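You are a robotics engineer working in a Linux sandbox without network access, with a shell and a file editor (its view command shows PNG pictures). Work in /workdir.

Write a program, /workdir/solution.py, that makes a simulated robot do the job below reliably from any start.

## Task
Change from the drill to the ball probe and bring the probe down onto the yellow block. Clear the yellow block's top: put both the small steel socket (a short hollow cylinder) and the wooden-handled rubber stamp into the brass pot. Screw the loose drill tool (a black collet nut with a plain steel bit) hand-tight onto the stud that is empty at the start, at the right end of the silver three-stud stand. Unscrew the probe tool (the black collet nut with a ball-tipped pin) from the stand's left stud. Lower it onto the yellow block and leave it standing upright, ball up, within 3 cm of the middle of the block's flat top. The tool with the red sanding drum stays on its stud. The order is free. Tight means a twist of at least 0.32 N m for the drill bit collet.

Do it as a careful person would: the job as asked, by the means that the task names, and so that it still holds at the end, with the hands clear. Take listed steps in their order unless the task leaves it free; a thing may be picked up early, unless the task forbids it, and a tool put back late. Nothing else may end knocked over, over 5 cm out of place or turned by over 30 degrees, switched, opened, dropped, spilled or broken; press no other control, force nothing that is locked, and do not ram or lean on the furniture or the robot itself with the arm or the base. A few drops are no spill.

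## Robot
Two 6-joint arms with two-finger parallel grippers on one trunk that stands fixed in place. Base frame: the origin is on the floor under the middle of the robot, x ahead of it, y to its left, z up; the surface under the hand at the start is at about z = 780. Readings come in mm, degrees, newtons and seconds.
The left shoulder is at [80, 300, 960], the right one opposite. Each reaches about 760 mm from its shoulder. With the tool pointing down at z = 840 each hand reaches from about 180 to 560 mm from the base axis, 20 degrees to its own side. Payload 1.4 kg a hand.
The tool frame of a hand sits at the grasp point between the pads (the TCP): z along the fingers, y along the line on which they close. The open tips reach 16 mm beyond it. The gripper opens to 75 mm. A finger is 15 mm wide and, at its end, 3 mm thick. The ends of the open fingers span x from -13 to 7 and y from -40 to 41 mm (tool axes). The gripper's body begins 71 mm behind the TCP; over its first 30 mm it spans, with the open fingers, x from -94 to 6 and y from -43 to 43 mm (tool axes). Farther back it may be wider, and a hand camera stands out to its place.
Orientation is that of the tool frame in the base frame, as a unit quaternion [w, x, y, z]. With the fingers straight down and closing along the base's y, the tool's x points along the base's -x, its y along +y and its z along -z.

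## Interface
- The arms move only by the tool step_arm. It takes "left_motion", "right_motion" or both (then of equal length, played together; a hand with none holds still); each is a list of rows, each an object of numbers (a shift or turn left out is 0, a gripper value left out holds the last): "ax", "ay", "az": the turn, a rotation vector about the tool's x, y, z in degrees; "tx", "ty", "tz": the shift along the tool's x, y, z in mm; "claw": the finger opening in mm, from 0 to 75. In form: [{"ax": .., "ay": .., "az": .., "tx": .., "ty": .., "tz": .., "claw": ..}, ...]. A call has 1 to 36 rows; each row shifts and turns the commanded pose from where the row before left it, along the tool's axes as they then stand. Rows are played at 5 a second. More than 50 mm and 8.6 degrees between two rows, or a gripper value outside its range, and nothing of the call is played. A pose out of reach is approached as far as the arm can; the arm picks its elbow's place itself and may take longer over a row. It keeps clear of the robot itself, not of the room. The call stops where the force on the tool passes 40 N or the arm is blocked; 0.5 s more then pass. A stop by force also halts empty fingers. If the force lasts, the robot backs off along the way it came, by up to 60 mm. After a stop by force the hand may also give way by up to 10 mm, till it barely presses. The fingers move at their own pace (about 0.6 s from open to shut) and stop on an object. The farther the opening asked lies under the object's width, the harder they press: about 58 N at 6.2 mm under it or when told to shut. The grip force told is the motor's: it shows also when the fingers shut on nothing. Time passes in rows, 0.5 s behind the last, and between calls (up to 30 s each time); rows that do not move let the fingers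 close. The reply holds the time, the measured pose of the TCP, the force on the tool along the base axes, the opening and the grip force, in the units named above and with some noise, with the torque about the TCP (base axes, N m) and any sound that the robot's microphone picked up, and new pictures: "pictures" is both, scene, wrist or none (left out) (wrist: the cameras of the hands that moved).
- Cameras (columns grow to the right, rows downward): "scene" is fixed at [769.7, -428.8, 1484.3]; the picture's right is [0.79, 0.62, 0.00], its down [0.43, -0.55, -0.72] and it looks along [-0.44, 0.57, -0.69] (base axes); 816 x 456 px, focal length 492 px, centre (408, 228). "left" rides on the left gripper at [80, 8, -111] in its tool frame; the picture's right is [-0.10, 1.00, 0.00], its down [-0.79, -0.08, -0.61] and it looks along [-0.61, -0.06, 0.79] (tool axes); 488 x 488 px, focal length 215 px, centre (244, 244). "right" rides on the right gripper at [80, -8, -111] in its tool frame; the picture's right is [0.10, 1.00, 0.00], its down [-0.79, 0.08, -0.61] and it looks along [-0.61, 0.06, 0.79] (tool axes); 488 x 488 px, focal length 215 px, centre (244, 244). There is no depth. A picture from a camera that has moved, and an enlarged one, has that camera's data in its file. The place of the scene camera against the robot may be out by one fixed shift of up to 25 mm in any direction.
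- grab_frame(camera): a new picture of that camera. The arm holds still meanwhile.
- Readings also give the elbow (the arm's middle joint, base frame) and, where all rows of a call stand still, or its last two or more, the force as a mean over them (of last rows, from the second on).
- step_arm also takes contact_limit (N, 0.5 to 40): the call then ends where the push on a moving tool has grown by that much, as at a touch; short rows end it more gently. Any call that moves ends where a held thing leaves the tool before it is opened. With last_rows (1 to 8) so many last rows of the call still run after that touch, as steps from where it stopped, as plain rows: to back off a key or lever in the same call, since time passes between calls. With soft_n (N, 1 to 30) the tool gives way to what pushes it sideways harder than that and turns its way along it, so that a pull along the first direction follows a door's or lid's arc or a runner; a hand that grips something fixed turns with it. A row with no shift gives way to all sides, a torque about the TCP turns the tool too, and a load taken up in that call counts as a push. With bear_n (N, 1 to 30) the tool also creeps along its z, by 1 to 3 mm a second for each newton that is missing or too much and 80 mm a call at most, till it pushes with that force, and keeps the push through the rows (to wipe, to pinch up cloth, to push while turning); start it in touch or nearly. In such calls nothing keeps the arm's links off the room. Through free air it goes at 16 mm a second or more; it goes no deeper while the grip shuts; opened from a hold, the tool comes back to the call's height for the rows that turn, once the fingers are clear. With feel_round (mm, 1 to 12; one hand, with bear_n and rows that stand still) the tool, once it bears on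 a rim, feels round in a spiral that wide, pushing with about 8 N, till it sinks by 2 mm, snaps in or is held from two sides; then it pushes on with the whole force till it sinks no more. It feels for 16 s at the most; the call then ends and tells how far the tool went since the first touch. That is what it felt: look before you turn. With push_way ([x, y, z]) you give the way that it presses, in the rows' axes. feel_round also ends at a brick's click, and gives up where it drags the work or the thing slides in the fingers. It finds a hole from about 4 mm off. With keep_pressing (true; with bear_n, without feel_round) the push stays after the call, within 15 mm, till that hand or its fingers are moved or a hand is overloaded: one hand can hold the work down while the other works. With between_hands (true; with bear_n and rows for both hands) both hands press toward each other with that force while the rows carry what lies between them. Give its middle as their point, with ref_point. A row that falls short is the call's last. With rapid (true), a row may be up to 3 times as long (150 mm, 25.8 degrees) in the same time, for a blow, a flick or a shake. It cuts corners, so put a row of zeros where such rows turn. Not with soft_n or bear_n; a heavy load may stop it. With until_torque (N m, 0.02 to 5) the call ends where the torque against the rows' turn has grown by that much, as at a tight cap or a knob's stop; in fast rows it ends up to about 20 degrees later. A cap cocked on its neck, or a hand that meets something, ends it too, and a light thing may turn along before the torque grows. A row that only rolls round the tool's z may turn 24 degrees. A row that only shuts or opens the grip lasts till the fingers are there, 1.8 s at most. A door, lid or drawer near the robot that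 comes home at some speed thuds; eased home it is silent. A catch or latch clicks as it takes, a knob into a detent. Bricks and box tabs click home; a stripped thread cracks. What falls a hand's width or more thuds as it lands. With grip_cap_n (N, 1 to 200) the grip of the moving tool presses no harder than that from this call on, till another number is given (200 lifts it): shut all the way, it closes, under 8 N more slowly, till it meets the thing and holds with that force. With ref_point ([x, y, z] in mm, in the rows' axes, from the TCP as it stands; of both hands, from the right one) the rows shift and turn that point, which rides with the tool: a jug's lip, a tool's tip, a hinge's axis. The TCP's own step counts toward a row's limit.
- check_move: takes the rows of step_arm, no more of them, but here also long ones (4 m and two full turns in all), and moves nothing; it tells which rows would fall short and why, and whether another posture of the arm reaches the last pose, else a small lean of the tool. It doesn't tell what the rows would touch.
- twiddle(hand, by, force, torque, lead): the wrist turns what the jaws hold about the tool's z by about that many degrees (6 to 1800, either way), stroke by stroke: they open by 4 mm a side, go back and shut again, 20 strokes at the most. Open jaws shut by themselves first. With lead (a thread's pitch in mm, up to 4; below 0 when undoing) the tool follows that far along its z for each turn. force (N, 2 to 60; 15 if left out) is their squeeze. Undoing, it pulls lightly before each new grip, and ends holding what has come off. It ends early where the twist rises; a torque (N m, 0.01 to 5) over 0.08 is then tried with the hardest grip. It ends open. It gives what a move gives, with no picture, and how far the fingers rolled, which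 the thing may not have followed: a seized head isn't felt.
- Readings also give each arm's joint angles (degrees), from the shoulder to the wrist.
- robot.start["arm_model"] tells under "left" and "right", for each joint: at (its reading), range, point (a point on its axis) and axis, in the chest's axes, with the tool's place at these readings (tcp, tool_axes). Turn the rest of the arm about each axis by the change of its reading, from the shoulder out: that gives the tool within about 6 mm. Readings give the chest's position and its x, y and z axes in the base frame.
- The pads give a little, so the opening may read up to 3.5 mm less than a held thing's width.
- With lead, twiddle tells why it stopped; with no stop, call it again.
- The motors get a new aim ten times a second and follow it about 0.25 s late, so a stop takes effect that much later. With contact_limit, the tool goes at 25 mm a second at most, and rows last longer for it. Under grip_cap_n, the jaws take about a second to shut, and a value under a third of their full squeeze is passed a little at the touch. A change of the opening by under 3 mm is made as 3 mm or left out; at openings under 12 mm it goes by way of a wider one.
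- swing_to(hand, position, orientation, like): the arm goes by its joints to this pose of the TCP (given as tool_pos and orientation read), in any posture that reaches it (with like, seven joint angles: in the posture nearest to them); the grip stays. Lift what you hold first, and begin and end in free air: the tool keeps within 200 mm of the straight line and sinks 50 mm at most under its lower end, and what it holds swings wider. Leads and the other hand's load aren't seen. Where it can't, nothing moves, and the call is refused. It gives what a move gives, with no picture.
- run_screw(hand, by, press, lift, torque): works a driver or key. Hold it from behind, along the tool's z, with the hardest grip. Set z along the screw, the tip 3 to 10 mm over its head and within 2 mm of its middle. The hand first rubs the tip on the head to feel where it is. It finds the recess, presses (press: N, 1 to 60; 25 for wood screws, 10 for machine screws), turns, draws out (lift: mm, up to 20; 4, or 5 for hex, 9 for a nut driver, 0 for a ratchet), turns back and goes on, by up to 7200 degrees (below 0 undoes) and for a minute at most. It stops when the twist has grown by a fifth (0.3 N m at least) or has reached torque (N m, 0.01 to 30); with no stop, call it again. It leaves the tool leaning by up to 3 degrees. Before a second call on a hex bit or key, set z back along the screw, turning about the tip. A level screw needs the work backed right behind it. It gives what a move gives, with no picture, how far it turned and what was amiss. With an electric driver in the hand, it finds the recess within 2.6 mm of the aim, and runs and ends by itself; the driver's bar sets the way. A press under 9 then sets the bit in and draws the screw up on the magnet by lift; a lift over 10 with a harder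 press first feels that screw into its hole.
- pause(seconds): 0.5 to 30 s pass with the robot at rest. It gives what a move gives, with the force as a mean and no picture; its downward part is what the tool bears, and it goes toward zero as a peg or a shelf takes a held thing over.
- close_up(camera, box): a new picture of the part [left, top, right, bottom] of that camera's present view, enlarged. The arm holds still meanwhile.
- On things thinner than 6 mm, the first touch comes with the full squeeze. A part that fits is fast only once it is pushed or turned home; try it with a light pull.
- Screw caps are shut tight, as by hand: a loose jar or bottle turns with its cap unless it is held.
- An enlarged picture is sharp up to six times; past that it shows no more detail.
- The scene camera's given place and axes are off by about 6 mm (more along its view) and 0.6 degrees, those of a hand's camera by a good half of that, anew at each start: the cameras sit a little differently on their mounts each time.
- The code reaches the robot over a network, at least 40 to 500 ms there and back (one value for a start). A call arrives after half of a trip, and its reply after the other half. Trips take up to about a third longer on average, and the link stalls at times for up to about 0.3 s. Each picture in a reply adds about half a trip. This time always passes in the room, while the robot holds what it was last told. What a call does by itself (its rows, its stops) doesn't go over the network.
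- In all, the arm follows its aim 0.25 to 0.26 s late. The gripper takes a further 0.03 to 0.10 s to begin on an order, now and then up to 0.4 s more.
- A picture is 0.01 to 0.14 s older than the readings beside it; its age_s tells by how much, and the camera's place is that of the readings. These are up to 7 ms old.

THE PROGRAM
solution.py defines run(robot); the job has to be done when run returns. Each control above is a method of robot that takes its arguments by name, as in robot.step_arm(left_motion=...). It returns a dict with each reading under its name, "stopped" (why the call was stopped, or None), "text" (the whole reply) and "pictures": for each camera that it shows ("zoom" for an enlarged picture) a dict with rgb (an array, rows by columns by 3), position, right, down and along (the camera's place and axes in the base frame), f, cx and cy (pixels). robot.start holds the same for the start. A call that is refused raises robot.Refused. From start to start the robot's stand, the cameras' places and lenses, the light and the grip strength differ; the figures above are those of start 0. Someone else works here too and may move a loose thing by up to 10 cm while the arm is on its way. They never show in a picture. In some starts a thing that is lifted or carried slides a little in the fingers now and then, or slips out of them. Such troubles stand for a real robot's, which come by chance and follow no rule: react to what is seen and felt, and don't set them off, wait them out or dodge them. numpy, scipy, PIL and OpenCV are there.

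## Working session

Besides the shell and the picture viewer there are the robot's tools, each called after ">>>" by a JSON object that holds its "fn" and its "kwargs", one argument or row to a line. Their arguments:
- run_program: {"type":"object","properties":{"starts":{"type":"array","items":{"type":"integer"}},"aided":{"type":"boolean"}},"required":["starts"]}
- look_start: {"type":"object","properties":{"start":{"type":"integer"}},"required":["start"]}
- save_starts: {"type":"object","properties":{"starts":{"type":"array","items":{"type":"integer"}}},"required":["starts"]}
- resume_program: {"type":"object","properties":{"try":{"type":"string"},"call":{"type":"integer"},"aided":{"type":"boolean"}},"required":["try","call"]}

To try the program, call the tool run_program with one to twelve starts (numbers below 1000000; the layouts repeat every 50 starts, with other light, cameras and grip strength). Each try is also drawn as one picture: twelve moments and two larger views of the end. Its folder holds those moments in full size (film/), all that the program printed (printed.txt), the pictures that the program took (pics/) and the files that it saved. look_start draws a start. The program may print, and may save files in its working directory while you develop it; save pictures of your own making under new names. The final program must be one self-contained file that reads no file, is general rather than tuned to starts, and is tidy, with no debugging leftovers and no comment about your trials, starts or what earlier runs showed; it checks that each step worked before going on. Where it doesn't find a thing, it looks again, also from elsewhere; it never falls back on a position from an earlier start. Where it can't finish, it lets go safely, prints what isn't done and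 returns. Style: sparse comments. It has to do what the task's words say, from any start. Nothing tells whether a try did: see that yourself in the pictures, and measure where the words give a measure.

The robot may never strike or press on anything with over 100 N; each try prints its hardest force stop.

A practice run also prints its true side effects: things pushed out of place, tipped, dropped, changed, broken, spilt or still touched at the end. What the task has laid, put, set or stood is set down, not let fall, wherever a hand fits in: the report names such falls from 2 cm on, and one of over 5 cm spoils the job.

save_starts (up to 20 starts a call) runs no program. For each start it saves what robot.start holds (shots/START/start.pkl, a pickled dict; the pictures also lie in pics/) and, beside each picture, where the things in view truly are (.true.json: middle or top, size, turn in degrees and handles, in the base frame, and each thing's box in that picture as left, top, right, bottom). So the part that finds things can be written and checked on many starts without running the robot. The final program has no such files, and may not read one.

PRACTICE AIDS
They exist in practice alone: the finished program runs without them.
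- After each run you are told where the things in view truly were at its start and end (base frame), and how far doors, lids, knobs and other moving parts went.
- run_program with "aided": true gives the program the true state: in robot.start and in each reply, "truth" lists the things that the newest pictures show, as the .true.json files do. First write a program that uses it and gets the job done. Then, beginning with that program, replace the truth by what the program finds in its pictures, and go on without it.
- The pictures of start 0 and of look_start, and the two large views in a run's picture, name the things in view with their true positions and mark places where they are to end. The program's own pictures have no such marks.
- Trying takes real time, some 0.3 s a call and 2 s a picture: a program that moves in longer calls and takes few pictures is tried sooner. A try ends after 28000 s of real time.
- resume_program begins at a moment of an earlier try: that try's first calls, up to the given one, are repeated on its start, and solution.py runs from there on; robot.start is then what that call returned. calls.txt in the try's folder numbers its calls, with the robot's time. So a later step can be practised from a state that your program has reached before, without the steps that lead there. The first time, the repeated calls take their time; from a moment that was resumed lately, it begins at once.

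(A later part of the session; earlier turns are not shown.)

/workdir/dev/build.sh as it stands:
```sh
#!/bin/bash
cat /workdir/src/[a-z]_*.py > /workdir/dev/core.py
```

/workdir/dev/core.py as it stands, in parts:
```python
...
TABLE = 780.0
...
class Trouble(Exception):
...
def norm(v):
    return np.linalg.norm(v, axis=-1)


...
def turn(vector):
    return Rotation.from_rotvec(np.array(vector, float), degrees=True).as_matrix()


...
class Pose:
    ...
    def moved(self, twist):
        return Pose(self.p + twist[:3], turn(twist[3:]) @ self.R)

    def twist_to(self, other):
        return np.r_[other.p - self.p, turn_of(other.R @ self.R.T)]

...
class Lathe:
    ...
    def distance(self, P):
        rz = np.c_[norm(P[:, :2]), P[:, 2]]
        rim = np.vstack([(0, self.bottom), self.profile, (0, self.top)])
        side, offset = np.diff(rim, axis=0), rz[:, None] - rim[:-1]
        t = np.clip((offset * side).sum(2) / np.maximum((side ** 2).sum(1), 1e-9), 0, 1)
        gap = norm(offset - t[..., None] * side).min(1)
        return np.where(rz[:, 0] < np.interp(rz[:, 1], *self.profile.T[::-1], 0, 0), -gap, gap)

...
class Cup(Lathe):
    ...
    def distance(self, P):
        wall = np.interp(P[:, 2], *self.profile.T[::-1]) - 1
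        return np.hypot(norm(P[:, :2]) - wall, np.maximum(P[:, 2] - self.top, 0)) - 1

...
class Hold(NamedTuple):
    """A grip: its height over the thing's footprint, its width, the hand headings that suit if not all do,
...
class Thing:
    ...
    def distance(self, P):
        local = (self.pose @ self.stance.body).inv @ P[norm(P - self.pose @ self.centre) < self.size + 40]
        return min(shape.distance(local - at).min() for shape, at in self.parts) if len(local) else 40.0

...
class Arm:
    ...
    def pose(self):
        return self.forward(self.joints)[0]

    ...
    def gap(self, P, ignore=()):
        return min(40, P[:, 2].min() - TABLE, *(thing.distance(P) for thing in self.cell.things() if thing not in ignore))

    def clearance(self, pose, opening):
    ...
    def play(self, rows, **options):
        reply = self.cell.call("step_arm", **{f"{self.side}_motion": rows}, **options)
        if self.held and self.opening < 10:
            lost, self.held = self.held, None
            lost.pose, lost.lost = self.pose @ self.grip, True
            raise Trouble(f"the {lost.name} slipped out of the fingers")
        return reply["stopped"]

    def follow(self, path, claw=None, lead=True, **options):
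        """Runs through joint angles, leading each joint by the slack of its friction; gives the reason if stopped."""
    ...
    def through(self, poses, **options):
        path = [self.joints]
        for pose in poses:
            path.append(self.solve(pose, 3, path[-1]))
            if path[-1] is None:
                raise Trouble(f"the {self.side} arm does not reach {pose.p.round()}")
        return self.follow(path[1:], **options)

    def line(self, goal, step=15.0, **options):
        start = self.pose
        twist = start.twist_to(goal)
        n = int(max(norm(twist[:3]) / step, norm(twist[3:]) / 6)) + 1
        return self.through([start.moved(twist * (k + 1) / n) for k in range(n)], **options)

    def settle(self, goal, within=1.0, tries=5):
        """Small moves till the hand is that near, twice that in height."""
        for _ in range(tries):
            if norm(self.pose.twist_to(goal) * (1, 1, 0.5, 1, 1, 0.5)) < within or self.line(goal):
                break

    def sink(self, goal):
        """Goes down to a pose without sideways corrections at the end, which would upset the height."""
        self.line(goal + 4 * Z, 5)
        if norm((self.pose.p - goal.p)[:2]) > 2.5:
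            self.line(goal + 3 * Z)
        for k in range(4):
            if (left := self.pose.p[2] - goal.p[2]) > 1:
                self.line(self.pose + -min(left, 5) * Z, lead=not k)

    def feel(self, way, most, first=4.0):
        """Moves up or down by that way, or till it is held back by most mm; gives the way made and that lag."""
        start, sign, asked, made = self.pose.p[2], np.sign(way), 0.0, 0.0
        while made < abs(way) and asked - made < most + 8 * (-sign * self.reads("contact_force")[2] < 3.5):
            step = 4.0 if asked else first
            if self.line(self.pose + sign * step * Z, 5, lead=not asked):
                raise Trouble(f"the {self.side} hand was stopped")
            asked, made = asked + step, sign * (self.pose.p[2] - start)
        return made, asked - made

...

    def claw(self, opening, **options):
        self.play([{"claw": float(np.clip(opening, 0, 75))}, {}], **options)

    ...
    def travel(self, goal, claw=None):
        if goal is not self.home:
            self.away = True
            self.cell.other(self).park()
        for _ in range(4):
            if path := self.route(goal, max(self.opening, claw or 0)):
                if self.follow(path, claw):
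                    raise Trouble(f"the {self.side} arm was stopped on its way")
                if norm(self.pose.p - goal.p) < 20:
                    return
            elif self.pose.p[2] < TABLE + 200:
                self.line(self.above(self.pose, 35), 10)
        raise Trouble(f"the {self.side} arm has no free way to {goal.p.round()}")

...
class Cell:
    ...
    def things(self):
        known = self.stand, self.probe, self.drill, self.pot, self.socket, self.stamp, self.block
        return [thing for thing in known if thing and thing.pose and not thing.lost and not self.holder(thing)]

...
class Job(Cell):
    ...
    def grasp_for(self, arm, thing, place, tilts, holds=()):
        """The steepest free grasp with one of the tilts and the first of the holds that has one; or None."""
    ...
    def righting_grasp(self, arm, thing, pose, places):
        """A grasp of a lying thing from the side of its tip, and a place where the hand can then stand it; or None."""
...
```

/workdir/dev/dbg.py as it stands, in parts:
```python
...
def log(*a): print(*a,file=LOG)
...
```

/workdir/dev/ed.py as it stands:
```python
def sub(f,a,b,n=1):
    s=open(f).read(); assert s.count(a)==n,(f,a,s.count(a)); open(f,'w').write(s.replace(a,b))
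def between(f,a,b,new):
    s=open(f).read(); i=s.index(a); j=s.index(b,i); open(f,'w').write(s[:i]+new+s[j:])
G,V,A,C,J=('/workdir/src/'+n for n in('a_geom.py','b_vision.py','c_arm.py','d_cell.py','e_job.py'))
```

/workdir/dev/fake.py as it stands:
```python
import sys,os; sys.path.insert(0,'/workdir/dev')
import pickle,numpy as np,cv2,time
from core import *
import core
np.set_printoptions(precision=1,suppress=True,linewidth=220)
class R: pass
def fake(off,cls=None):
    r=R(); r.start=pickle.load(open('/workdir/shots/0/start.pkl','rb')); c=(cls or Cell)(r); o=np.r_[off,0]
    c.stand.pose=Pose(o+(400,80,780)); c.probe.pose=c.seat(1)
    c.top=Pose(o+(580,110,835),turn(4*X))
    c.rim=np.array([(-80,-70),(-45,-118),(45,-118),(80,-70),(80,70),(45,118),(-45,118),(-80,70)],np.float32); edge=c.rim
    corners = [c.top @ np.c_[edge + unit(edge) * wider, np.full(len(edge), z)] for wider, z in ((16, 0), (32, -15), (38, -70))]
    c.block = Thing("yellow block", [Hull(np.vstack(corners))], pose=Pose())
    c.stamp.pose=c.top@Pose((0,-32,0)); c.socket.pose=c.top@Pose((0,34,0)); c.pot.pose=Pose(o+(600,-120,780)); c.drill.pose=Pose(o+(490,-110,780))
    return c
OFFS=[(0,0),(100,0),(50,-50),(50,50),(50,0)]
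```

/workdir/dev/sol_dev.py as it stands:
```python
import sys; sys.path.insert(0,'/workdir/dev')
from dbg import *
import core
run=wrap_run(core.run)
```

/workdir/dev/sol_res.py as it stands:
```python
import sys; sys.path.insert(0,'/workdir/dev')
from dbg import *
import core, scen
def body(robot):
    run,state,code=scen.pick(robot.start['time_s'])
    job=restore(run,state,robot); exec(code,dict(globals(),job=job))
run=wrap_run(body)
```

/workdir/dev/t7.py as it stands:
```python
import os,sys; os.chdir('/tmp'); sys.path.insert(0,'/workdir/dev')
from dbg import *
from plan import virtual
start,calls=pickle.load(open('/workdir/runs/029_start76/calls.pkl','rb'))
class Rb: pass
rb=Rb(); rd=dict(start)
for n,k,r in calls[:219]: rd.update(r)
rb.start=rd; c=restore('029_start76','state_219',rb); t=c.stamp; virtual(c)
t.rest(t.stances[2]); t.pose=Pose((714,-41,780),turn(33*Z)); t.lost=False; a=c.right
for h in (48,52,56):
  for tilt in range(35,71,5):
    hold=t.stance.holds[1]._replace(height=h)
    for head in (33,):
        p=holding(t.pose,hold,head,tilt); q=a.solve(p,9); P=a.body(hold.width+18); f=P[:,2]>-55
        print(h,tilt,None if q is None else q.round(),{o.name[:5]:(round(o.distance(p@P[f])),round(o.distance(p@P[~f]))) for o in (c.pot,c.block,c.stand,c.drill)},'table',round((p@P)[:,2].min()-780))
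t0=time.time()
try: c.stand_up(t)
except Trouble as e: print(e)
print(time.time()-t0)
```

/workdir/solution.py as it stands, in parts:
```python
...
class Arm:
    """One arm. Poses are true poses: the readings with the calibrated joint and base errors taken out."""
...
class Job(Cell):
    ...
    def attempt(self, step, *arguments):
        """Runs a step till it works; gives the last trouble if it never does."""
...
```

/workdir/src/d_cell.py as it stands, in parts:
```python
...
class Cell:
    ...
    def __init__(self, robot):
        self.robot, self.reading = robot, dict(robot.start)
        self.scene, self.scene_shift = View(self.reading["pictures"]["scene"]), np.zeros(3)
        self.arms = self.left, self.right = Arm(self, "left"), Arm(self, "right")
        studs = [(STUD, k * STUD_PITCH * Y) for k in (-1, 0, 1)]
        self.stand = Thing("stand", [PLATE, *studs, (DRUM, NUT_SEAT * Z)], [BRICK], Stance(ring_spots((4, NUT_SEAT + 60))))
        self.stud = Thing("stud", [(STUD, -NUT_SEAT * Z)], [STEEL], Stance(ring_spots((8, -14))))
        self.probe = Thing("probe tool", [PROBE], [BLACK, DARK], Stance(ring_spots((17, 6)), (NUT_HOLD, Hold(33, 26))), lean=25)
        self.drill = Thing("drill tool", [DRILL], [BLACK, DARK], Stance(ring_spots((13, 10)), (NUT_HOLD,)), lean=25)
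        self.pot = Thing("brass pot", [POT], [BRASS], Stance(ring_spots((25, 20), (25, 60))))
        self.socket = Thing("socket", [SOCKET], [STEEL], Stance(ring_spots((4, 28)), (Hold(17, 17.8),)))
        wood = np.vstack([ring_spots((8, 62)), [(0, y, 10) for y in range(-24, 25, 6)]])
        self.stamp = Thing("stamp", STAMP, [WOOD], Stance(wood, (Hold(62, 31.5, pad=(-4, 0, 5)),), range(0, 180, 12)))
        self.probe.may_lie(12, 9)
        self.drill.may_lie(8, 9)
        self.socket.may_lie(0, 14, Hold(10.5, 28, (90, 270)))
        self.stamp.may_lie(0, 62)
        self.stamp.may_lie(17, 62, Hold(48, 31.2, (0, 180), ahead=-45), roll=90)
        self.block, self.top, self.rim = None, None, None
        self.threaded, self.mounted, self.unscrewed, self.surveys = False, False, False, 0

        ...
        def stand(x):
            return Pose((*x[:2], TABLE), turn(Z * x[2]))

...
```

```bash
cd /workdir/dev; sed -i 's/Hold(48, 31.2/Hold(55, 31.2/; s/ahead=-45/ahead=-43/' ../src/d_cell.py; ./build.sh; python3 - <<'E'
s=open('t7.py').read(); i=s.index('for h in'); j=s.index('t0=time')
s=s[:i]+'''print(c.grasp_for(a,t,t.pose,range(-45,66,10)))
for y in (215,255,185):
  pl=c.stand.pose@Pose((15,-y,0)); pl=Pose((*pl.p[:2],TABLE))
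  for yaw in range(0,360,30):
    r=c.righting_grasp(a,t,pl@Pose(R=turn(yaw*Z)),[pl]); print(yaw,r and r[0].tilt,end='; ')
  print()
'''+s[j:]
open('t7.py','w').write(s)
E
python3 t7.py | cut -c1-200
```

```text
Grasp(cost=np.float64(72.6899384311184), pose=<core.Pose object at 0x7f5ca3fe6870>, heading=np.float64(33.0), tilt=45, hold=Hold(height=55, width=31.2, ways=(0, 180), pad=(-1, 0, 10), margin=10.0, ahe
0 None; 30 None; 60 None; 90 None; 120 None; 150 45; 180 45; 210 45; 240 45; 270 45; 300 35; 330 None; 
0 None; 30 None; 60 None; 90 None; 120 35; 150 45; 180 45; 210 45; 240 45; 270 45; 300 35; 330 None; 
0 None; 30 None; 60 None; 90 None; 120 None; 150 45; 180 45; 210 45; 240 45; 270 45; 300 35; 330 None; 
  pick stamp right tilt 45 J3 40 (55, 31.2)
  set [ 504.1 -133.9  780. ] lean 5 tilt 40 head -63 [ 35.   53.8  58.7  70.2 129.3 101.3]
  pick stamp right tilt 45 J3 47 (np.float64(16.24802901183149), 31.5)
  set [ 504.1 -133.9  780. ] lean 0 tilt 62 head -87 [-0.5 58.3 78.1 44.9 28.  83.8]
1.576796293258667
```

```bash
cd /workdir; cat > dev/scen.py <<'E'
S={374.4:('029_start76','state_219',"print(job.attempt(job.put_in_pot,job.stamp)); job.attempt(job.let_go); print(job.attempt(job.move_probe)); job.attempt(job.park)")}
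def pick(t): return S[min(S,key=lambda k:abs(k-t))]
E
cp dev/sol_res.py solution.py
```

```text
(no output)
```

>>> {"fn": "resume_program", "kwargs": {
  "try": "029_start76",
  "call": 219
}}

```text
start 76: the program ran to its end; ended at 626 s after 166 calls; force stops 0; side effects: none; picture: runs/030_start76/film.png
truly, at the start (base frame, mm): socket middle [680.0, 144.0, 852.0], turned -90.0 degrees; brass oil pot middle [700.0, -120.0, 820.0], turned -90.0 degrees; rubber stamp middle [680.0, 78.0, 872.0], turned -90.0 degrees; right collet stud middle [500.0, -5.0, 809.0], turned -90.0 degrees; left collet stud middle [500.0, 165.0, 809.0], turned -90.0 degrees; ball probe collet middle [500.0, 165.0, 853.0], turned -90.0 degrees; yellow block top top [680.0, 110.0, 835.0], turned 0.0 degrees; sanding block middle [480.0, 480.0, 795.0], turned -80.0 degrees; sanding drum collet middle [500.0, 80.0, 853.0], turned -90.0 degrees; drill bit collet middle [590.0, -110.0, 817.0], turned -90.0 degrees; small yellow block middle [678.0, 110.0, 813.0], turned 0.0 degrees; sponge middle [480.0, 630.0, 796.0]; index card middle [610.0, 640.0, 781.0], turned -95.0 degrees
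truly, at the end (base frame, mm): brass oil pot middle [699.0, -123.0, 820.0], turned -87.0 degrees; rubber stamp middle [702.0, -51.0, 802.0], turned -146.0 degrees; right collet stud middle [500.0, -5.0, 809.0], turned -90.0 degrees; left collet stud middle [500.0, 165.0, 809.0], turned -90.0 degrees; ball probe collet middle [689.0, 109.0, 873.0], turned -88.0 degrees; yellow block top top [680.0, 110.0, 835.0], turned 0.0 degrees; sanding block middle [480.0, 480.0, 795.0], turned -80.0 degrees; sponge middle [480.0, 630.0, 796.0]; sanding drum collet middle [500.0, 80.0, 853.0], turned -90.0 degrees; drill bit collet middle [500.0, -5.0, 853.0], turned -12.0 degrees
the stamp lies where it cannot be stood up
None
```

```bash
cd /workdir; cp dev/final_028.py solution.py; sed -n '1,32p' runs/030_start76/log.txt | cut -c1-140;  grep -A16 -m1 "X> unscrew" runs/030_start76/log.txt | cut -c1-140; grep -B9 -m1 "X> search probe" runs/030_start76/log.txt | cut -c1-140
```

```text
X> put_in_pot stamp
X> search brass pot
X> search stamp
#1 grab_frame {'camera': 'right'}
   detect[1] stamp [724.1 -41.4 780.2] [  0.   -0.1 128.1] share 0.24 0.5s
   detect[2] stamp share 0.00 0.0s
   detect[3] stamp lying [716.  -39.7 780.3] [ -1.5  -3.  151.2] share 0.41 0.5s
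   detect[4] stamp lying share 0.00 0.4s
   detect[5] stamp lying [714.1 -41.1 780.1] [-1.5  1.7 32.7] share 0.78 0.5s
   detect[6] stamp lying [733.3 114.1 831.7] [   4.4    2.8 -135.9] share 0.28 0.5s
#2 close_up {'camera': 'right', 'box': [0, 0, 196, 196]}
   detect[7] stamp lying [717.9 -40.2 776.4] [ 0.3  2.8 33.5] share 0.91 0.4s
#3 close_up {'camera': 'right', 'box': [26, 0, 182, 156]}
   detect[8] stamp lying [713.6 -39.2 782.6] [ -0.5  -7.2 153.9] share 0.32 0.4s
#4 close_up {'camera': 'right', 'box': [82, 0, 232, 151]}
   detect[9] stamp lying [714.2 -40.3 781. ] [ -1.1  -1.5 -85.4] share 0.24 0.4s
#5 t=383.9 step_arm r n=19   p=[304.4, -362.0, 984.2] F=[5.4, -0.8, 2.2] M=[0.02, -0.04, -0.03] w=15.9 g=0.0
#6 close_up {'camera': 'scene', 'box': [263, 350, 440, 449]}
   detect[10] stamp lying [709.7 -38.2 771.9] [ 0.2  1.7 33.4] share 0.90 0.5s
X> stand_up stamp
X> let_go
X! stand_up: the stamp lies where it cannot be stood up
X! put_in_pot: the stamp lies where it cannot be stood up
X> back_off
X> put_in_pot stamp
X> search brass pot
X> search stamp
X> stand_up stamp
X> let_go
X! stand_up: the stamp lies where it cannot be stood up
X! put_in_pot: the stamp lies where it cannot be stood up
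X> back_off
X> unscrew probe tool 1
#18 t=406.0 step_arm l n=15   p=[497.8, 161.3, 831.2] F=[0.4, 4.2, 0.5] M=[0.25, 0.23, -0.15] w=41.1 g=50.8
#19 t=407.2 step_arm l n=3   p=[497.7, 161.1, 832.4] F=[6.1, 2.4, -6.8] M=[0.3, 0.1, -0.05] w=41.1 g=50.4
#20 t=408.0 step_arm l n=1   p=[497.7, 161.1, 832.8] F=[6.4, 2.4, -8.7] M=[0.26, 0.05, -0.06] w=41.1 g=50.8
#21 t=408.9 step_arm l n=1   p=[497.6, 161.3, 833.0] F=[7.6, 0.7, -10.1] M=[0.31, 0.04, -0.02] w=41.1 g=50.5
#22 t=409.7 step_arm l n=1   p=[497.3, 161.7, 833.2] F=[16.3, -4.9, -9.7] M=[0.21, 0.11, 0.09] w=41.1 g=50.1
#23 t=410.8 step_arm l n=2   p=[497.2, 161.7, 831.1] F=[1.1, 2.1, 0.8] M=[0.05, 0.14, -0.07] w=41.1 g=50.2
#24 t=412.0 step_arm l n=2 [57.5]  p=[496.7, 161.0, 830.4] F=[1.0, -0.9, 1.6] M=[-0.02, -0.06, 0.02] w=57.0 g=0.0
#25 t=415.7 step_arm l n=15   p=[493.3, 172.6, 836.3] F=[-3.9, -1.0, -1.8] M=[0.11, -0.06, 0.09] w=57.0 g=0.0
#26 t=416.5 step_arm l n=1   p=[498.4, 173.7, 834.8] F=[-4.9, -1.5, 0.9] M=[0.1, 0.0, -0.04] w=57.0 g=0.1
#27 t=417.7 step_arm l n=2 [0.0]  p=[498.7, 174.1, 834.9] F=[-2.6, 0.2, 1.2] M=[0.1, -0.16, 0.0] w=41.4 g=50.7
#28 t=421.4 step_arm l n=15   p=[498.0, 161.4, 833.2] F=[-0.2, 4.3, -1.8] M=[0.23, 0.3, -0.11] w=41.4 g=50.8
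#29 t=422.6 step_arm l n=3   p=[498.2, 161.5, 834.6] F=[5.7, 1.7, -11.7] M=[0.46, 0.02, -0.02] w=41.4 g=50.8
#30 t=423.4 step_arm l n=1   p=[498.2, 161.5, 834.8] F=[5.6, 2.0, -11.2] M=[0.4, 0.04, -0.07] w=41.4 g=51.0
#31 t=424.3 step_arm l n=1   p=[498.2, 161.5, 835.0] F=[8.1, 1.5, -13.1] M=[0.41, 0.03, -0.05] w=41.4 g=50.8
#32 t=425.1 step_arm l n=1   p=[497.8, 161.9, 835.1] F=[15.2, -4.4, -11.7] M=[0.44, 0.22, 0.04] w=41.4 g=50.7
#33 t=426.1 step_arm l n=2   p=[497.8, 161.8, 832.9] F=[1.5, 1.0, 2.5] M=[0.14, 0.32, -0.1] w=41.4 g=50.7
#141 t=590.3 step_arm l n=2 [57.5]  p=[494.7, 161.8, 835.2] F=[1.7, -0.8, 0.7] M=[0.03, -0.03, 0.03] w=57.4 g=0.1
#142 t=593.9 step_arm l n=15   p=[497.0, 172.3, 842.9] F=[-6.8, -2.2, 0.6] M=[0.05, 0.0, 0.07] w=57.4 g=0.1
#143 t=594.8 step_arm l n=1   p=[498.5, 173.0, 841.4] F=[-8.9, -1.5, 0.6] M=[0.13, 0.0, 0.07] w=57.4 g=0.1
#144 t=596.5 step_arm l n=2 [0.0]  p=[498.6, 172.6, 840.9] F=[-6.4, -1.6, -0.4] M=[-0.02, -0.29, 0.1] w=41.1 g=50.5
#145 t=600.2 step_arm l n=15   p=[495.2, 159.1, 839.0] F=[-4.8, 3.4, -0.8] M=[0.02, -0.07, 0.0] w=41.1 g=51.0
#146 t=601.4 step_arm l n=3   p=[492.6, 159.4, 846.7] F=[0.5, -0.1, -3.2] M=[-0.01, -0.02, -0.02] w=41.1 g=50.9
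#147 t=602.2 step_arm l n=1   p=[492.8, 159.1, 850.2] F=[-0.4, 0.3, -4.5] M=[-0.01, -0.05, -0.02] w=41.1 g=51.1
#148 close_up {'camera': 'left', 'box': [163, 184, 324, 345]}
   fit[13] probe tool [ 9.9  0.3 16.8] [   0.1 -131.9    0.1] moved [ 0.9  0.3 -1.5 -0.1 -1.9  0.1] share 0.79
X> search probe tool
```

```bash
cd /workdir; sed -i 's/Hold(55, 31.2, (0, 180), ahead=-43)/Hold(55, 31.2, (0, 180), margin=3, ahead=-43)/' src/d_cell.py; dev/build.sh; cat > dev/scen.py <<'E'
S={374.4:('029_start76','state_219',"print(job.attempt(job.put_in_pot,job.stamp)); job.attempt(job.let_go); job.attempt(job.park)")}
def pick(t): return S[min(S,key=lambda k:abs(k-t))]
E
cp dev/sol_res.py solution.py
```

```text
(no output)
```

>>> {"fn": "resume_program", "kwargs": {
  "try": "029_start76",
  "call": 219
}}

```text
start 76: the program ran to its end; ended at 631 s after 160 calls; force stops 2, the hardest at 40 N; side effects: oil pot tipped; oil pot was pushed out of place; oil pot was dropped, not set down; picture: runs/031_start76/film.png
truly, at the start (base frame, mm): socket middle [680.0, 144.0, 852.0], turned -90.0 degrees; brass oil pot middle [700.0, -120.0, 820.0], turned -90.0 degrees; rubber stamp middle [680.0, 78.0, 872.0], turned -90.0 degrees; right collet stud middle [500.0, -5.0, 809.0], turned -90.0 degrees; left collet stud middle [500.0, 165.0, 809.0], turned -90.0 degrees; ball probe collet middle [500.0, 165.0, 853.0], turned -90.0 degrees; yellow block top top [680.0, 110.0, 835.0], turned 0.0 degrees; sanding block middle [480.0, 480.0, 795.0], turned -80.0 degrees; sanding drum collet middle [500.0, 80.0, 853.0], turned -90.0 degrees; drill bit collet middle [590.0, -110.0, 817.0], turned -90.0 degrees; small yellow block middle [678.0, 110.0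, 813.0], turned 0.0 degrees; sponge middle [480.0, 630.0, 796.0]; index card middle [610.0, 640.0, 781.0], turned -95.0 degrees
truly, at the end (base frame, mm): brass oil pot middle [156.0, -308.0, 38.0], turned 72.0 degrees; rubber stamp middle [525.0, -127.0, 819.0], turned 14.0 degrees; right collet stud middle [500.0, -5.0, 809.0], turned -90.0 degrees; left collet stud middle [500.0, 165.0, 809.0], turned -90.0 degrees; ball probe collet middle [500.0, 165.0, 853.0], turned -90.0 degrees; yellow block top top [680.0, 110.0, 835.0], turned 0.0 degrees; sanding block middle [480.0, 480.0, 795.0], turned -80.0 degrees; sanding drum collet middle [500.0, 80.0, 853.0], turned -90.0 degrees; sponge middle [480.0, 630.0, 796.0]; drill bit collet middle [500.0, -5.0, 853.0], turned -12.0 degrees
the brass pot was not found
```

```bash
cd /workdir; cp dev/final_028.py solution.py; sed -n '21,200p' runs/031_start76/log.txt | grep -vE "close_up|grab" | sed -E 's/ M=\[[^]]*\]//; s/step_arm //; s/ t=[0-9.]+//' | cut -c1-125 | head -100
```

```text
#6 r n=19 [53.2]  p=[678.1, -63.8, 893.5] F=[-15.1, -4.8, -1.4] w=52.9 g=0.0
   detect[10] stamp lying [715.6 -36.2 777.3] [-0.9  0.6 31.5] share 0.91 0.5s
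#8 r n=3   p=[686.6, -57.0, 882.7] F=[4.3, 0.2, 2.2] w=52.9 g=0.8
#9 r n=2   p=[680.3, -57.1, 861.7] F=[4.8, 2.3, 1.3] w=52.9 g=0.2
#10 r n=1   p=[678.1, -57.3, 860.1] F=[-1.5, -0.8, -0.9] w=52.9 g=0.1
#11 r n=1   p=[678.8, -57.0, 861.4] F=[1.3, -0.4, -2.2] w=52.9 g=0.0
   detect[11] stamp lying [716.9 -37.9 783.4] [-3.1 -1.2 28.9] share 0.98 0.4s
#13 r n=1   p=[677.2, -55.1, 862.2] F=[9.6, 2.6, -1.1] w=52.9 g=0.3
#14 r n=1   p=[677.9, -55.1, 859.9] F=[7.1, 1.9, 1.7] w=53.3 g=0.5
#15 r n=1   p=[677.7, -55.1, 859.4] F=[1.1, 0.1, 2.0] w=52.9 g=0.2
#16 r n=1   p=[678.5, -54.9, 859.3] F=[-1.7, -1.8, 1.7] w=52.9 g=0.0
#17 r n=2 [0.0]  p=[681.0, -52.6, 865.3] F=[1.7, 1.1, 1.8] w=35.5 g=51.5
#18 r n=2 [49.2]  p=[680.9, -52.2, 865.2] F=[1.7, 0.2, 1.9] w=49.6 g=0.6
X! pick: the fingers missed the stamp
X! stand_up: the fingers missed the stamp
X! put_in_pot: the fingers missed the stamp
X> back_off
#19 r n=7   p=[676.6, -54.4, 909.4] F=[-0.6, -0.4, -3.1] w=49.6 g=0.0
X> put_in_pot stamp
X> search brass pot
X> search stamp
   detect[12] stamp [730.2 -45.9 780. ] [  0.   -0.1 125.3] share 0.30 1.0s
   detect[13] stamp share 0.00 0.1s
   detect[14] stamp share 0.00 0.4s
   detect[15] stamp lying [665.5 -82.1 779.9] [ -5.9  -2.4 -73.1] share 0.20 1.2s
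   detect[16] stamp lying [713.5  52.2 826.9] [ 3.   0.8 86. ] share 0.33 0.4s
   detect[17] stamp lying share 0.00 0.4s
   detect[18] stamp lying [715.4 -45.7 779.9] [-5.5  1.7 13.6] share 0.59 1.4s
   detect[19] stamp lying [715.3  54.6 825.7] [  -3.6    9.  -142.7] share 0.30 0.4s
   detect[20] stamp lying share 0.00 0.5s
   detect[21] stamp lying [719.8 -38.1 774.3] [-5.7  3.  17. ] share 0.77 0.4s
   detect[22] stamp lying [659.8 -91.9 783.4] [  -6.1   -6.1 -114.2] share 0.47 0.4s
   detect[23] stamp lying [663.3 -84.8 775.7] [   5.6   -3.5 -118.3] share 0.46 0.4s
   detect[24] stamp lying [721.3  46.2 828.6] [ 3.3 -1.5 85.2] share 0.49 0.4s
#25 r n=18   p=[303.7, -362.9, 984.9] F=[5.3, 0.2, 2.3] w=49.6 g=0.2
   detect[25] stamp lying [712.  -34.4 771.9] [-2.2  1.9 23.8] share 0.91 0.4s
X> stand_up stamp
X> let_go
X> pick stamp
#27 r n=21 [53.2]  p=[679.1, -48.6, 895.3] F=[5.2, 3.2, 2.0] w=53.6 g=0.2
   detect[26] stamp lying [707.7 -26.2 775.9] [-0.8  6.2 33.6] share 0.88 0.5s
#29 r n=3   p=[680.0, -46.8, 872.4] F=[-16.6, -5.3, 0.7] w=53.6 g=0.0
   detect[27] stamp lying [702.  -22.3 774.6] [ 0.9  9.2 40.9] share 0.83 0.4s
#31 r n=3   p=[689.1, -47.7, 874.4] F=[-14.9, -4.5, 0.2] w=53.6 g=0.5
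#32 r n=2   p=[677.9, -50.0, 844.1] F=[-13.8, -3.1, 0.3] w=53.6 g=0.1
#33 r n=2 [0.0]  p=[681.1, -50.7, 849.9] F=[-11.0, -4.1, 1.4] w=30.7 g=51.3
#34 r n=4   p=[683.5, -51.1, 861.3] F=[12.5, 3.1, -1.7] w=33.7 g=18.1 STOP stopped in row 4 (right hand): the force on the to
#36 pause r n=0  {'seconds': 0.7} p=[681.8, -53.1, 857.4] F=[9.7, 3.0, -0.9] w=32.9 g=14.9 stops so far: 1, the hardest at 40
   fit[28] stamp [10.3  0.4 82. ] [  -2.7 -125.7   -0.9] moved [-2.9 -0.3  5.6 -0.3  0.5 -2. ] share 0.67
   detect[29] stamp lying [-19.   -0.1  85.5] [  -1.4 -148.4   -2.1] share 0.86 0.3s
X> set_down
#38 r n=33   p=[489.3, -69.1, 883.7] F=[0.8, 0.8, 0.8] w=32.2 g=11.1 stops so far: 1, the hardest at 40 N
   fit[30] stamp [-18.4  -0.7  86.3] [  -1.  -146.2   -3.6] moved [ 0.5 -0.6  0.8  1.2  2.1 -0. ] share 0.83
#40 r n=4   p=[483.1, -70.7, 861.3] F=[0.7, -0.2, -1.1] w=32.2 g=11.1 stops so far: 1, the hardest at 40 N
#41 r n=1   p=[483.4, -68.4, 861.1] F=[-0.9, -1.5, 0.0] w=32.2 g=10.2 stops so far: 1, the hardest at 40 N
#42 r n=1   p=[481.4, -70.2, 853.7] F=[-6.8, -6.4, -2.0] w=32.2 g=10.2 stops so far: 1, the hardest at 40 N
#43 r n=1   p=[482.5, -69.2, 851.5] F=[-0.4, -1.5, -0.7] w=32.2 g=10.3 stops so far: 1, the hardest at 40 N
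#44 r n=1   p=[483.5, -68.7, 850.5] F=[-2.3, -1.6, -0.2] w=32.2 g=10.2 stops so far: 1, the hardest at 40 N
#45 r n=1   p=[483.8, -69.2, 848.6] F=[1.9, 0.2, 1.5] w=32.2 g=10.2 stops so far: 1, the hardest at 40 N
#46 r n=1   p=[484.3, -69.3, 846.4] F=[4.9, 4.0, 3.2] w=31.8 g=8.6 stops so far: 1, the hardest at 40 N
#47 r n=1   p=[484.6, -68.8, 845.5] F=[4.2, 5.6, 5.0] w=31.8 g=8.5 stops so far: 1, the hardest at 40 N
#48 r n=1   p=[485.5, -69.5, 844.7] F=[2.4, 3.3, 5.4] w=31.8 g=8.6 stops so far: 1, the hardest at 40 N
X< feel [16.4 11.6]
#49 r n=1   p=[485.7, -70.1, 845.7] F=[5.5, 4.5, 2.1] w=31.8 g=8.4 stops so far: 1, the hardest at 40 N
X> release 16 37.51358851705034
#50 r n=2 [47.8]  p=[483.5, -70.6, 841.6] F=[-2.6, -1.9, 0.0] w=47.7 g=0.0 stops so far: 1, the hardest at 40 N
#51 r n=3   p=[482.7, -71.2, 864.8] F=[-2.0, -1.7, -2.1] w=47.7 g=0.1 stops so far: 1, the hardest at 40 N
   detect[31] stamp lying [ 513.9 -133.5  781.8] [ -0.1   0.2 -54.7] share 0.88 0.4s
X> pick stamp
#53 r n=17   p=[301.3, -362.9, 983.9] F=[2.4, 0.1, 1.3] w=47.7 g=0.0 stops so far: 1, the hardest at 40 N
#54 l n=21 [53.2]  p=[490.6, -90.1, 877.4] F=[-3.3, 2.5, 0.1] w=52.9 g=0.2 stops so far: 1, the hardest at 40 N
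   detect[32] stamp lying [ 521.  -135.   777.8] [  0.6   0.8 -55.1] share 0.89 0.5s
#56 l n=3   p=[501.8, -95.7, 862.6] F=[-5.0, 4.3, 0.7] w=52.9 g=0.3 stops so far: 1, the hardest at 40 N
#57 l n=1   p=[498.3, -94.3, 852.4] F=[-4.2, 3.3, 1.4] w=52.9 g=0.1 stops so far: 1, the hardest at 40 N
#59 pause r n=0  {'seconds': 0.7} p=[301.4, -363.1, 983.7] F=[2.3, 0.5, 0.6] w=47.7 g=0.0 stops so far: 1, the hardest at 40 
   detect[33] stamp lying [ 522.3 -134.7  771.6] [  2.5   6.7 -59.8] share 0.95 0.4s
X! pick: the left arm does not reach [502. -98. 844.]
X! stand_up: the left arm does not reach [502. -98. 844.]
X! put_in_pot: the left arm does not reach [502. -98. 844.]
X> back_off
#61 l n=7   p=[497.9, -94.8, 907.8] F=[-11.2, 9.1, -2.5] w=52.9 g=0.1 stops so far: 1, the hardest at 40 N
X> let_go
X> put_in_pot stamp
X> search brass pot
X> search stamp
X> stand_up stamp
X> let_go
X> pick stamp
#62 l n=19   p=[298.1, 361.1, 980.8] F=[0.7, -1.6, 0.5] w=52.9 g=0.1 stops so far: 1, the hardest at 40 N
#63 r n=23 [53.2]  p=[521.5, -96.1, 887.2] F=[-9.1, -6.1, -1.8] w=52.9 g=0.0 stops so far: 1, the hardest at 40 N
   detect[34] stamp lying [ 513.9 -128.3  776.9] [  0.8   0.8 -59.6] share 0.88 0.5s
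#65 r n=4   p=[513.7, -87.2, 882.7] F=[9.0, 4.4, 5.6] w=52.5 g=0.1 stops so far: 1, the hardest at 40 N
#66 r n=2   p=[512.9, -86.0, 880.9] F=[7.2, 1.0, 10.4] w=52.5 g=0.0 stops so far: 1, the hardest at 40 N
#67 r n=2   p=[512.4, -85.7, 879.4] F=[3.0, -2.0, 12.9] w=52.5 g=0.1 stops so far: 1, the hardest at 40 N
#68 r n=2   p=[512.0, -84.7, 877.9] F=[0.8, -4.3, 16.1] w=52.5 g=0.1 stops so far: 1, the hardest at 40 N
   detect[35] stamp lying [ 511.1 -124.4  772.9] [  1.4   2.4 -58.9] share 0.91 0.4s
#70 r n=7   p=[510.9, -84.2, 874.3] F=[2.4, -1.5, 25.5] w=52.5 g=0.0 stops so far: 1, the hardest at 40 N
#71 r n=3   p=[512.8, -81.2, 868.2] F=[4.9, -3.8, 30.4] w=52.5 g=0.0 stops so far: 1, the hardest at 40 N
#72 r n=1   p=[513.9, -54.0, 816.9] F=[2.5, 0.4, 0.6] w=52.9 g=0.1 STOP stopped in row 1 (right hand): the force on the tool 
#73 r n=2 [0.0]  p=[516.9, -50.5, 817.1] F=[-0.5, -0.6, -0.2] w=36.3 g=50.8 stops so far: 2, the hardest at 40 N
```

```bash
cd /workdir; cat runs/02[6-9]_start*/log.txt | grep -o "STOP.*" | sed -E 's/[0-9.]+/N/g' | cut -c1-110 | sort | uniq -c | sort -rn | head; cd dev; python3 - <<'E'
from ed import *
sub(C,"Hold(55, 31.2, (0, 180), margin=3, ahead=-43)","Hold(55, 31.2, (0, 180), ahead=-43)")
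sub(A,'''        return min(40, P[:, 2].min() - TABLE, *(thing.distance(P) for thing in self.cell.things() if thing not in ignore))
''','''        """How far points are from everything; the pot counts as wider, since a finger could hook its rim."""
        gaps = [thing.distance(P) - 5 * (thing is self.cell.pot) for thing in self.cell.things() if thing not in ignore]
        return min(40, P[:, 2].min() - TABLE, *gaps)
''')
sub(A,'''        return reply["stopped"]
''','''        if reply["stopped"] and "until_torque" not in options:
            raise Trouble(f"the {self.side} hand was stopped")
        return reply["stopped"]
''')
sub(A,'''            if norm(self.pose.twist_to(goal) * (1, 1, 0.5, 1, 1, 0.5)) < within or self.line(goal):
                break
''','''            if norm(self.pose.twist_to(goal) * (1, 1, 0.5, 1, 1, 0.5)) < within:
                break
            self.line(goal)
            self.expect(goal, 14)

    def expect(self, goal, within):
        if norm(self.pose.p - goal.p) > within:
            raise Trouble(f"the {self.side} hand is held back")
''')
sub(A,'''                self.line(self.pose + -min(left, 5) * Z, lead=not k)
''','''                self.line(self.pose + -min(left, 5) * Z, lead=not k)
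        self.expect(goal, 9)
''')
sub(A,'''            if self.line(self.pose + sign * step * Z, 5, lead=not asked):
                raise Trouble(f"the {self.side} hand was stopped")
''','''            self.line(self.pose + sign * step * Z, 5, lead=not asked)
''')
sub(A,'''                if self.follow(path, claw):
                    raise Trouble(f"the {self.side} arm was stopped on its way")
''','''                self.follow(path, claw)
''')
sub(A,'''    def line(self, goal, step=15.0, **options):''','''    def line(self, goal, step=15.0, lead=True):''')
sub(A,'''        return self.through([start.moved(twist * (k + 1) / n) for k in range(n)], **options)''','''        self.through([start.moved(twist * (k + 1) / n) for k in range(n)], lead=lead)''')
sub(A,'''    def claw(self, opening, **options):
        self.play([{"claw": float(np.clip(opening, 0, 75))}, {}], **options)''','''    def claw(self, opening):
        self.play([{"claw": float(np.clip(opening, 0, 75))}, {}])''')
E
./build.sh; python3 plan.py 2>&1 | cut -c1-110; grep -n "STOP" ../runs/02[6-9]_start*/log.txt | grep -v until_torque | grep -v 026_start34 | cut -c1-220 | head
```

```text
     36 STOP stopped in row N (right hand): the torque grew by the amount asked; the commanded pose is now the measure
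     32 STOP stopped in row N (right hand): the force on the tool passed its limit at N N (the readings are from after
      1 STOP stopped in row N (right hand): the held thing left the tool; the commanded pose is now the measured one s
(0, 0)
  pick drill tool right tilt 20 J3 87 (13, 41.5)
  sweep 120
  pick socket left tilt 25 J3 55 (17, 17.8)
  set [520.   38.2 830. ] lean 0 tilt 23 head -42 [ 30.2  50.3  61.2  46.   88.4 -11.8]
  pick socket right tilt 25 J3 50 (17, 17.8)
  release tilt 35 low 16 lean 10 J3 62 3.1s
  pick stamp right tilt 45 J3 53 (62, 31.5)
  release tilt 45 low 13 lean 0 J3 85 0.3s
  probe tilt 25 J3 49 sweep 120
  set [580. 110. 835.] lean 0 tilt 24 head -20 [21.5 56.9 49.1 50.4 94.  -0.3]
(100, 0)
  pick drill tool right tilt 25 J3 55 (13, 41.5)
  sweep 120
  pick socket left tilt 45 J3 49 (17, 17.8)
  set [620.   38.2 830. ] lean 0 tilt 42 head -61 [ 20.4  62.7  43.9  38.6  65.6 -33.6]
  pick socket right tilt 45 J3 49 (17, 17.8)
  release tilt 53 low 37 lean 8 J3 47 5.9s
Traceback (most recent call last):
  File "/workdir/dev/plan.py", line 23, in <module>
    c.fetch(thing, c.tilts_for_pot(thing)); c.reading['right_grip_width']=thing.width-1.5
    ~~~~~~~^^^^^^^^^^^^^^^^^^^^^^^^^^^^^^^
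  File "/workdir/dev/core.py", line 1397, in fetch
    raise Trouble(f"the {thing.name} is out of reach")
core.Trouble: the stamp is out of reach
../runs/029_start76/log.txt:314:#217 t=372.3 step_arm r n=11   p=[635.9, 28.0, 970.4] F=[-3.0, -1.3, 0.0] M=[0.04, -0.01, -0.01] w=0.0 g=39.4 STOP stopped in row 5 (right hand): the held thing left the tool; the commande
```

```bash
cd /workdir/dev; python3 - <<'E'
from ed import *
sub(G,"self.size + 40]","self.size + 45]")
sub(G,"if len(local) else 40.0","if len(local) else 45.0")
E
./build.sh; python3 plan.py 2>&1 | cut -c1-70 | grep -vE "sweep|drill"
```

```text
(0, 0)
  pick socket left tilt 25 J3 55 (17, 17.8)
  set [520.   38.2 830. ] lean 0 tilt 23 head -42 [ 30.2  50.3  61.2  
  pick socket right tilt 25 J3 50 (17, 17.8)
  release tilt 35 low 16 lean 10 J3 62 3.1s
  pick stamp right tilt 45 J3 53 (62, 31.5)
  release tilt 45 low 13 lean 0 J3 85 0.3s
  set [580. 110. 835.] lean 0 tilt 24 head -20 [21.5 56.9 49.1 50.4 94
(100, 0)
  pick socket left tilt 45 J3 49 (17, 17.8)
  set [620.   38.2 830. ] lean 0 tilt 42 head -61 [ 20.4  62.7  43.9  
  pick socket right tilt 45 J3 49 (17, 17.8)
  release tilt 53 low 37 lean 8 J3 47 5.9s
  pick stamp left tilt 50 J3 43 (62, 31.5)
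  set [632.   38.2 830. ] lean 0 tilt 47 head -49 [ 21.4  55.   53.4  
  pick stamp right tilt 55 J3 61 (62, 31.5)
  release tilt 55 low 13 lean 0 J3 61 1.3s
  set [680. 110. 835.] lean 0 tilt 49 head -17 [18.2 57.6 59.2 14.4 93
(50, -50)
  pick socket left tilt 35 J3 42 (17, 17.8)
  set [570.  -11.8 830. ] lean 0 tilt 32 head -43 [ 31.2  60.   46.   
  pick socket right tilt 30 J3 52 (17, 17.8)
  release tilt 38 low 19 lean 8 J3 49 3.4s
  pick stamp right tilt 50 J3 56 (62, 31.5)
  release tilt 50 low 13 lean 0 J3 80 0.3s
  set [630.  60. 835.] lean 0 tilt 39 head -23 [24.  58.9 50.8 31.9 93
(50, 50)
  pick socket left tilt 30 J3 47 (17, 17.8)
  set [570.   88.2 830. ] lean 0 tilt 27 head -47 [ 21.6  52.1  58.9  
  pick socket right tilt 45 J3 59 (17, 17.8)
  release tilt 47 low 31 lean 2 J3 53 4.7s
  pick stamp right tilt 60 J3 43 (62, 31.5)
  release tilt 60 low 13 lean 0 J3 82 0.4s
  set [630. 160. 835.] lean 0 tilt 34 head -14 [15.2 53.8 58.2 33.9 94
(50, 0)
  pick socket left tilt 35 J3 54 (17, 17.8)
  set [570.   38.2 830. ] lean 0 tilt 32 head -51 [ 25.5  53.5  58.   
  pick socket right tilt 35 J3 50 (17, 17.8)
  release tilt 41 low 25 lean 6 J3 48 3.9s
  pick stamp right tilt 60 J3 62 (62, 31.5)
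  release tilt 60 low 13 lean 0 J3 89 0.4s
  set [630. 110. 835.] lean 0 tilt 39 head -18 [19.7 52.9 62.1 26.3 93
```

```bash
cd /workdir/dev; python3 - <<'E'
from ed import *
sub(A,'''            if norm(self.pose.twist_to(goal) * (1, 1, 0.5, 1, 1, 0.5)) < within:
                break
            self.line(goal)
            self.expect(goal, 14)
''','''            miss = self.pose.twist_to(goal)
            if norm(miss * (1, 1, 0.5, 1, 1, 0.5)) < within:
                break
            self.line(goal)
            self.expect(goal, max(14, 0.8 * norm(miss[:3])))
''')
sub(A,"self.expect(goal, 9)","self.expect(goal, 10)")
s=open('dbg.py').read()
s+='''_ex=core.Arm.expect
def expect(self,goal,within):
    d=norm(self.pose.p-goal.p)
    if d>.5*within: log('X~ expect %.1f of %.1f'%(d,within),sys._getframe(1).f_code.co_name,sys._getframe(2).f_code.co_name)
    _ex(self,goal,within)
core.Arm.expect=expect
'''
open('dbg.py','w').write(s)
E
./build.sh; cd ..; cp dev/sol_dev.py solution.py
```

```text
(no output)
```

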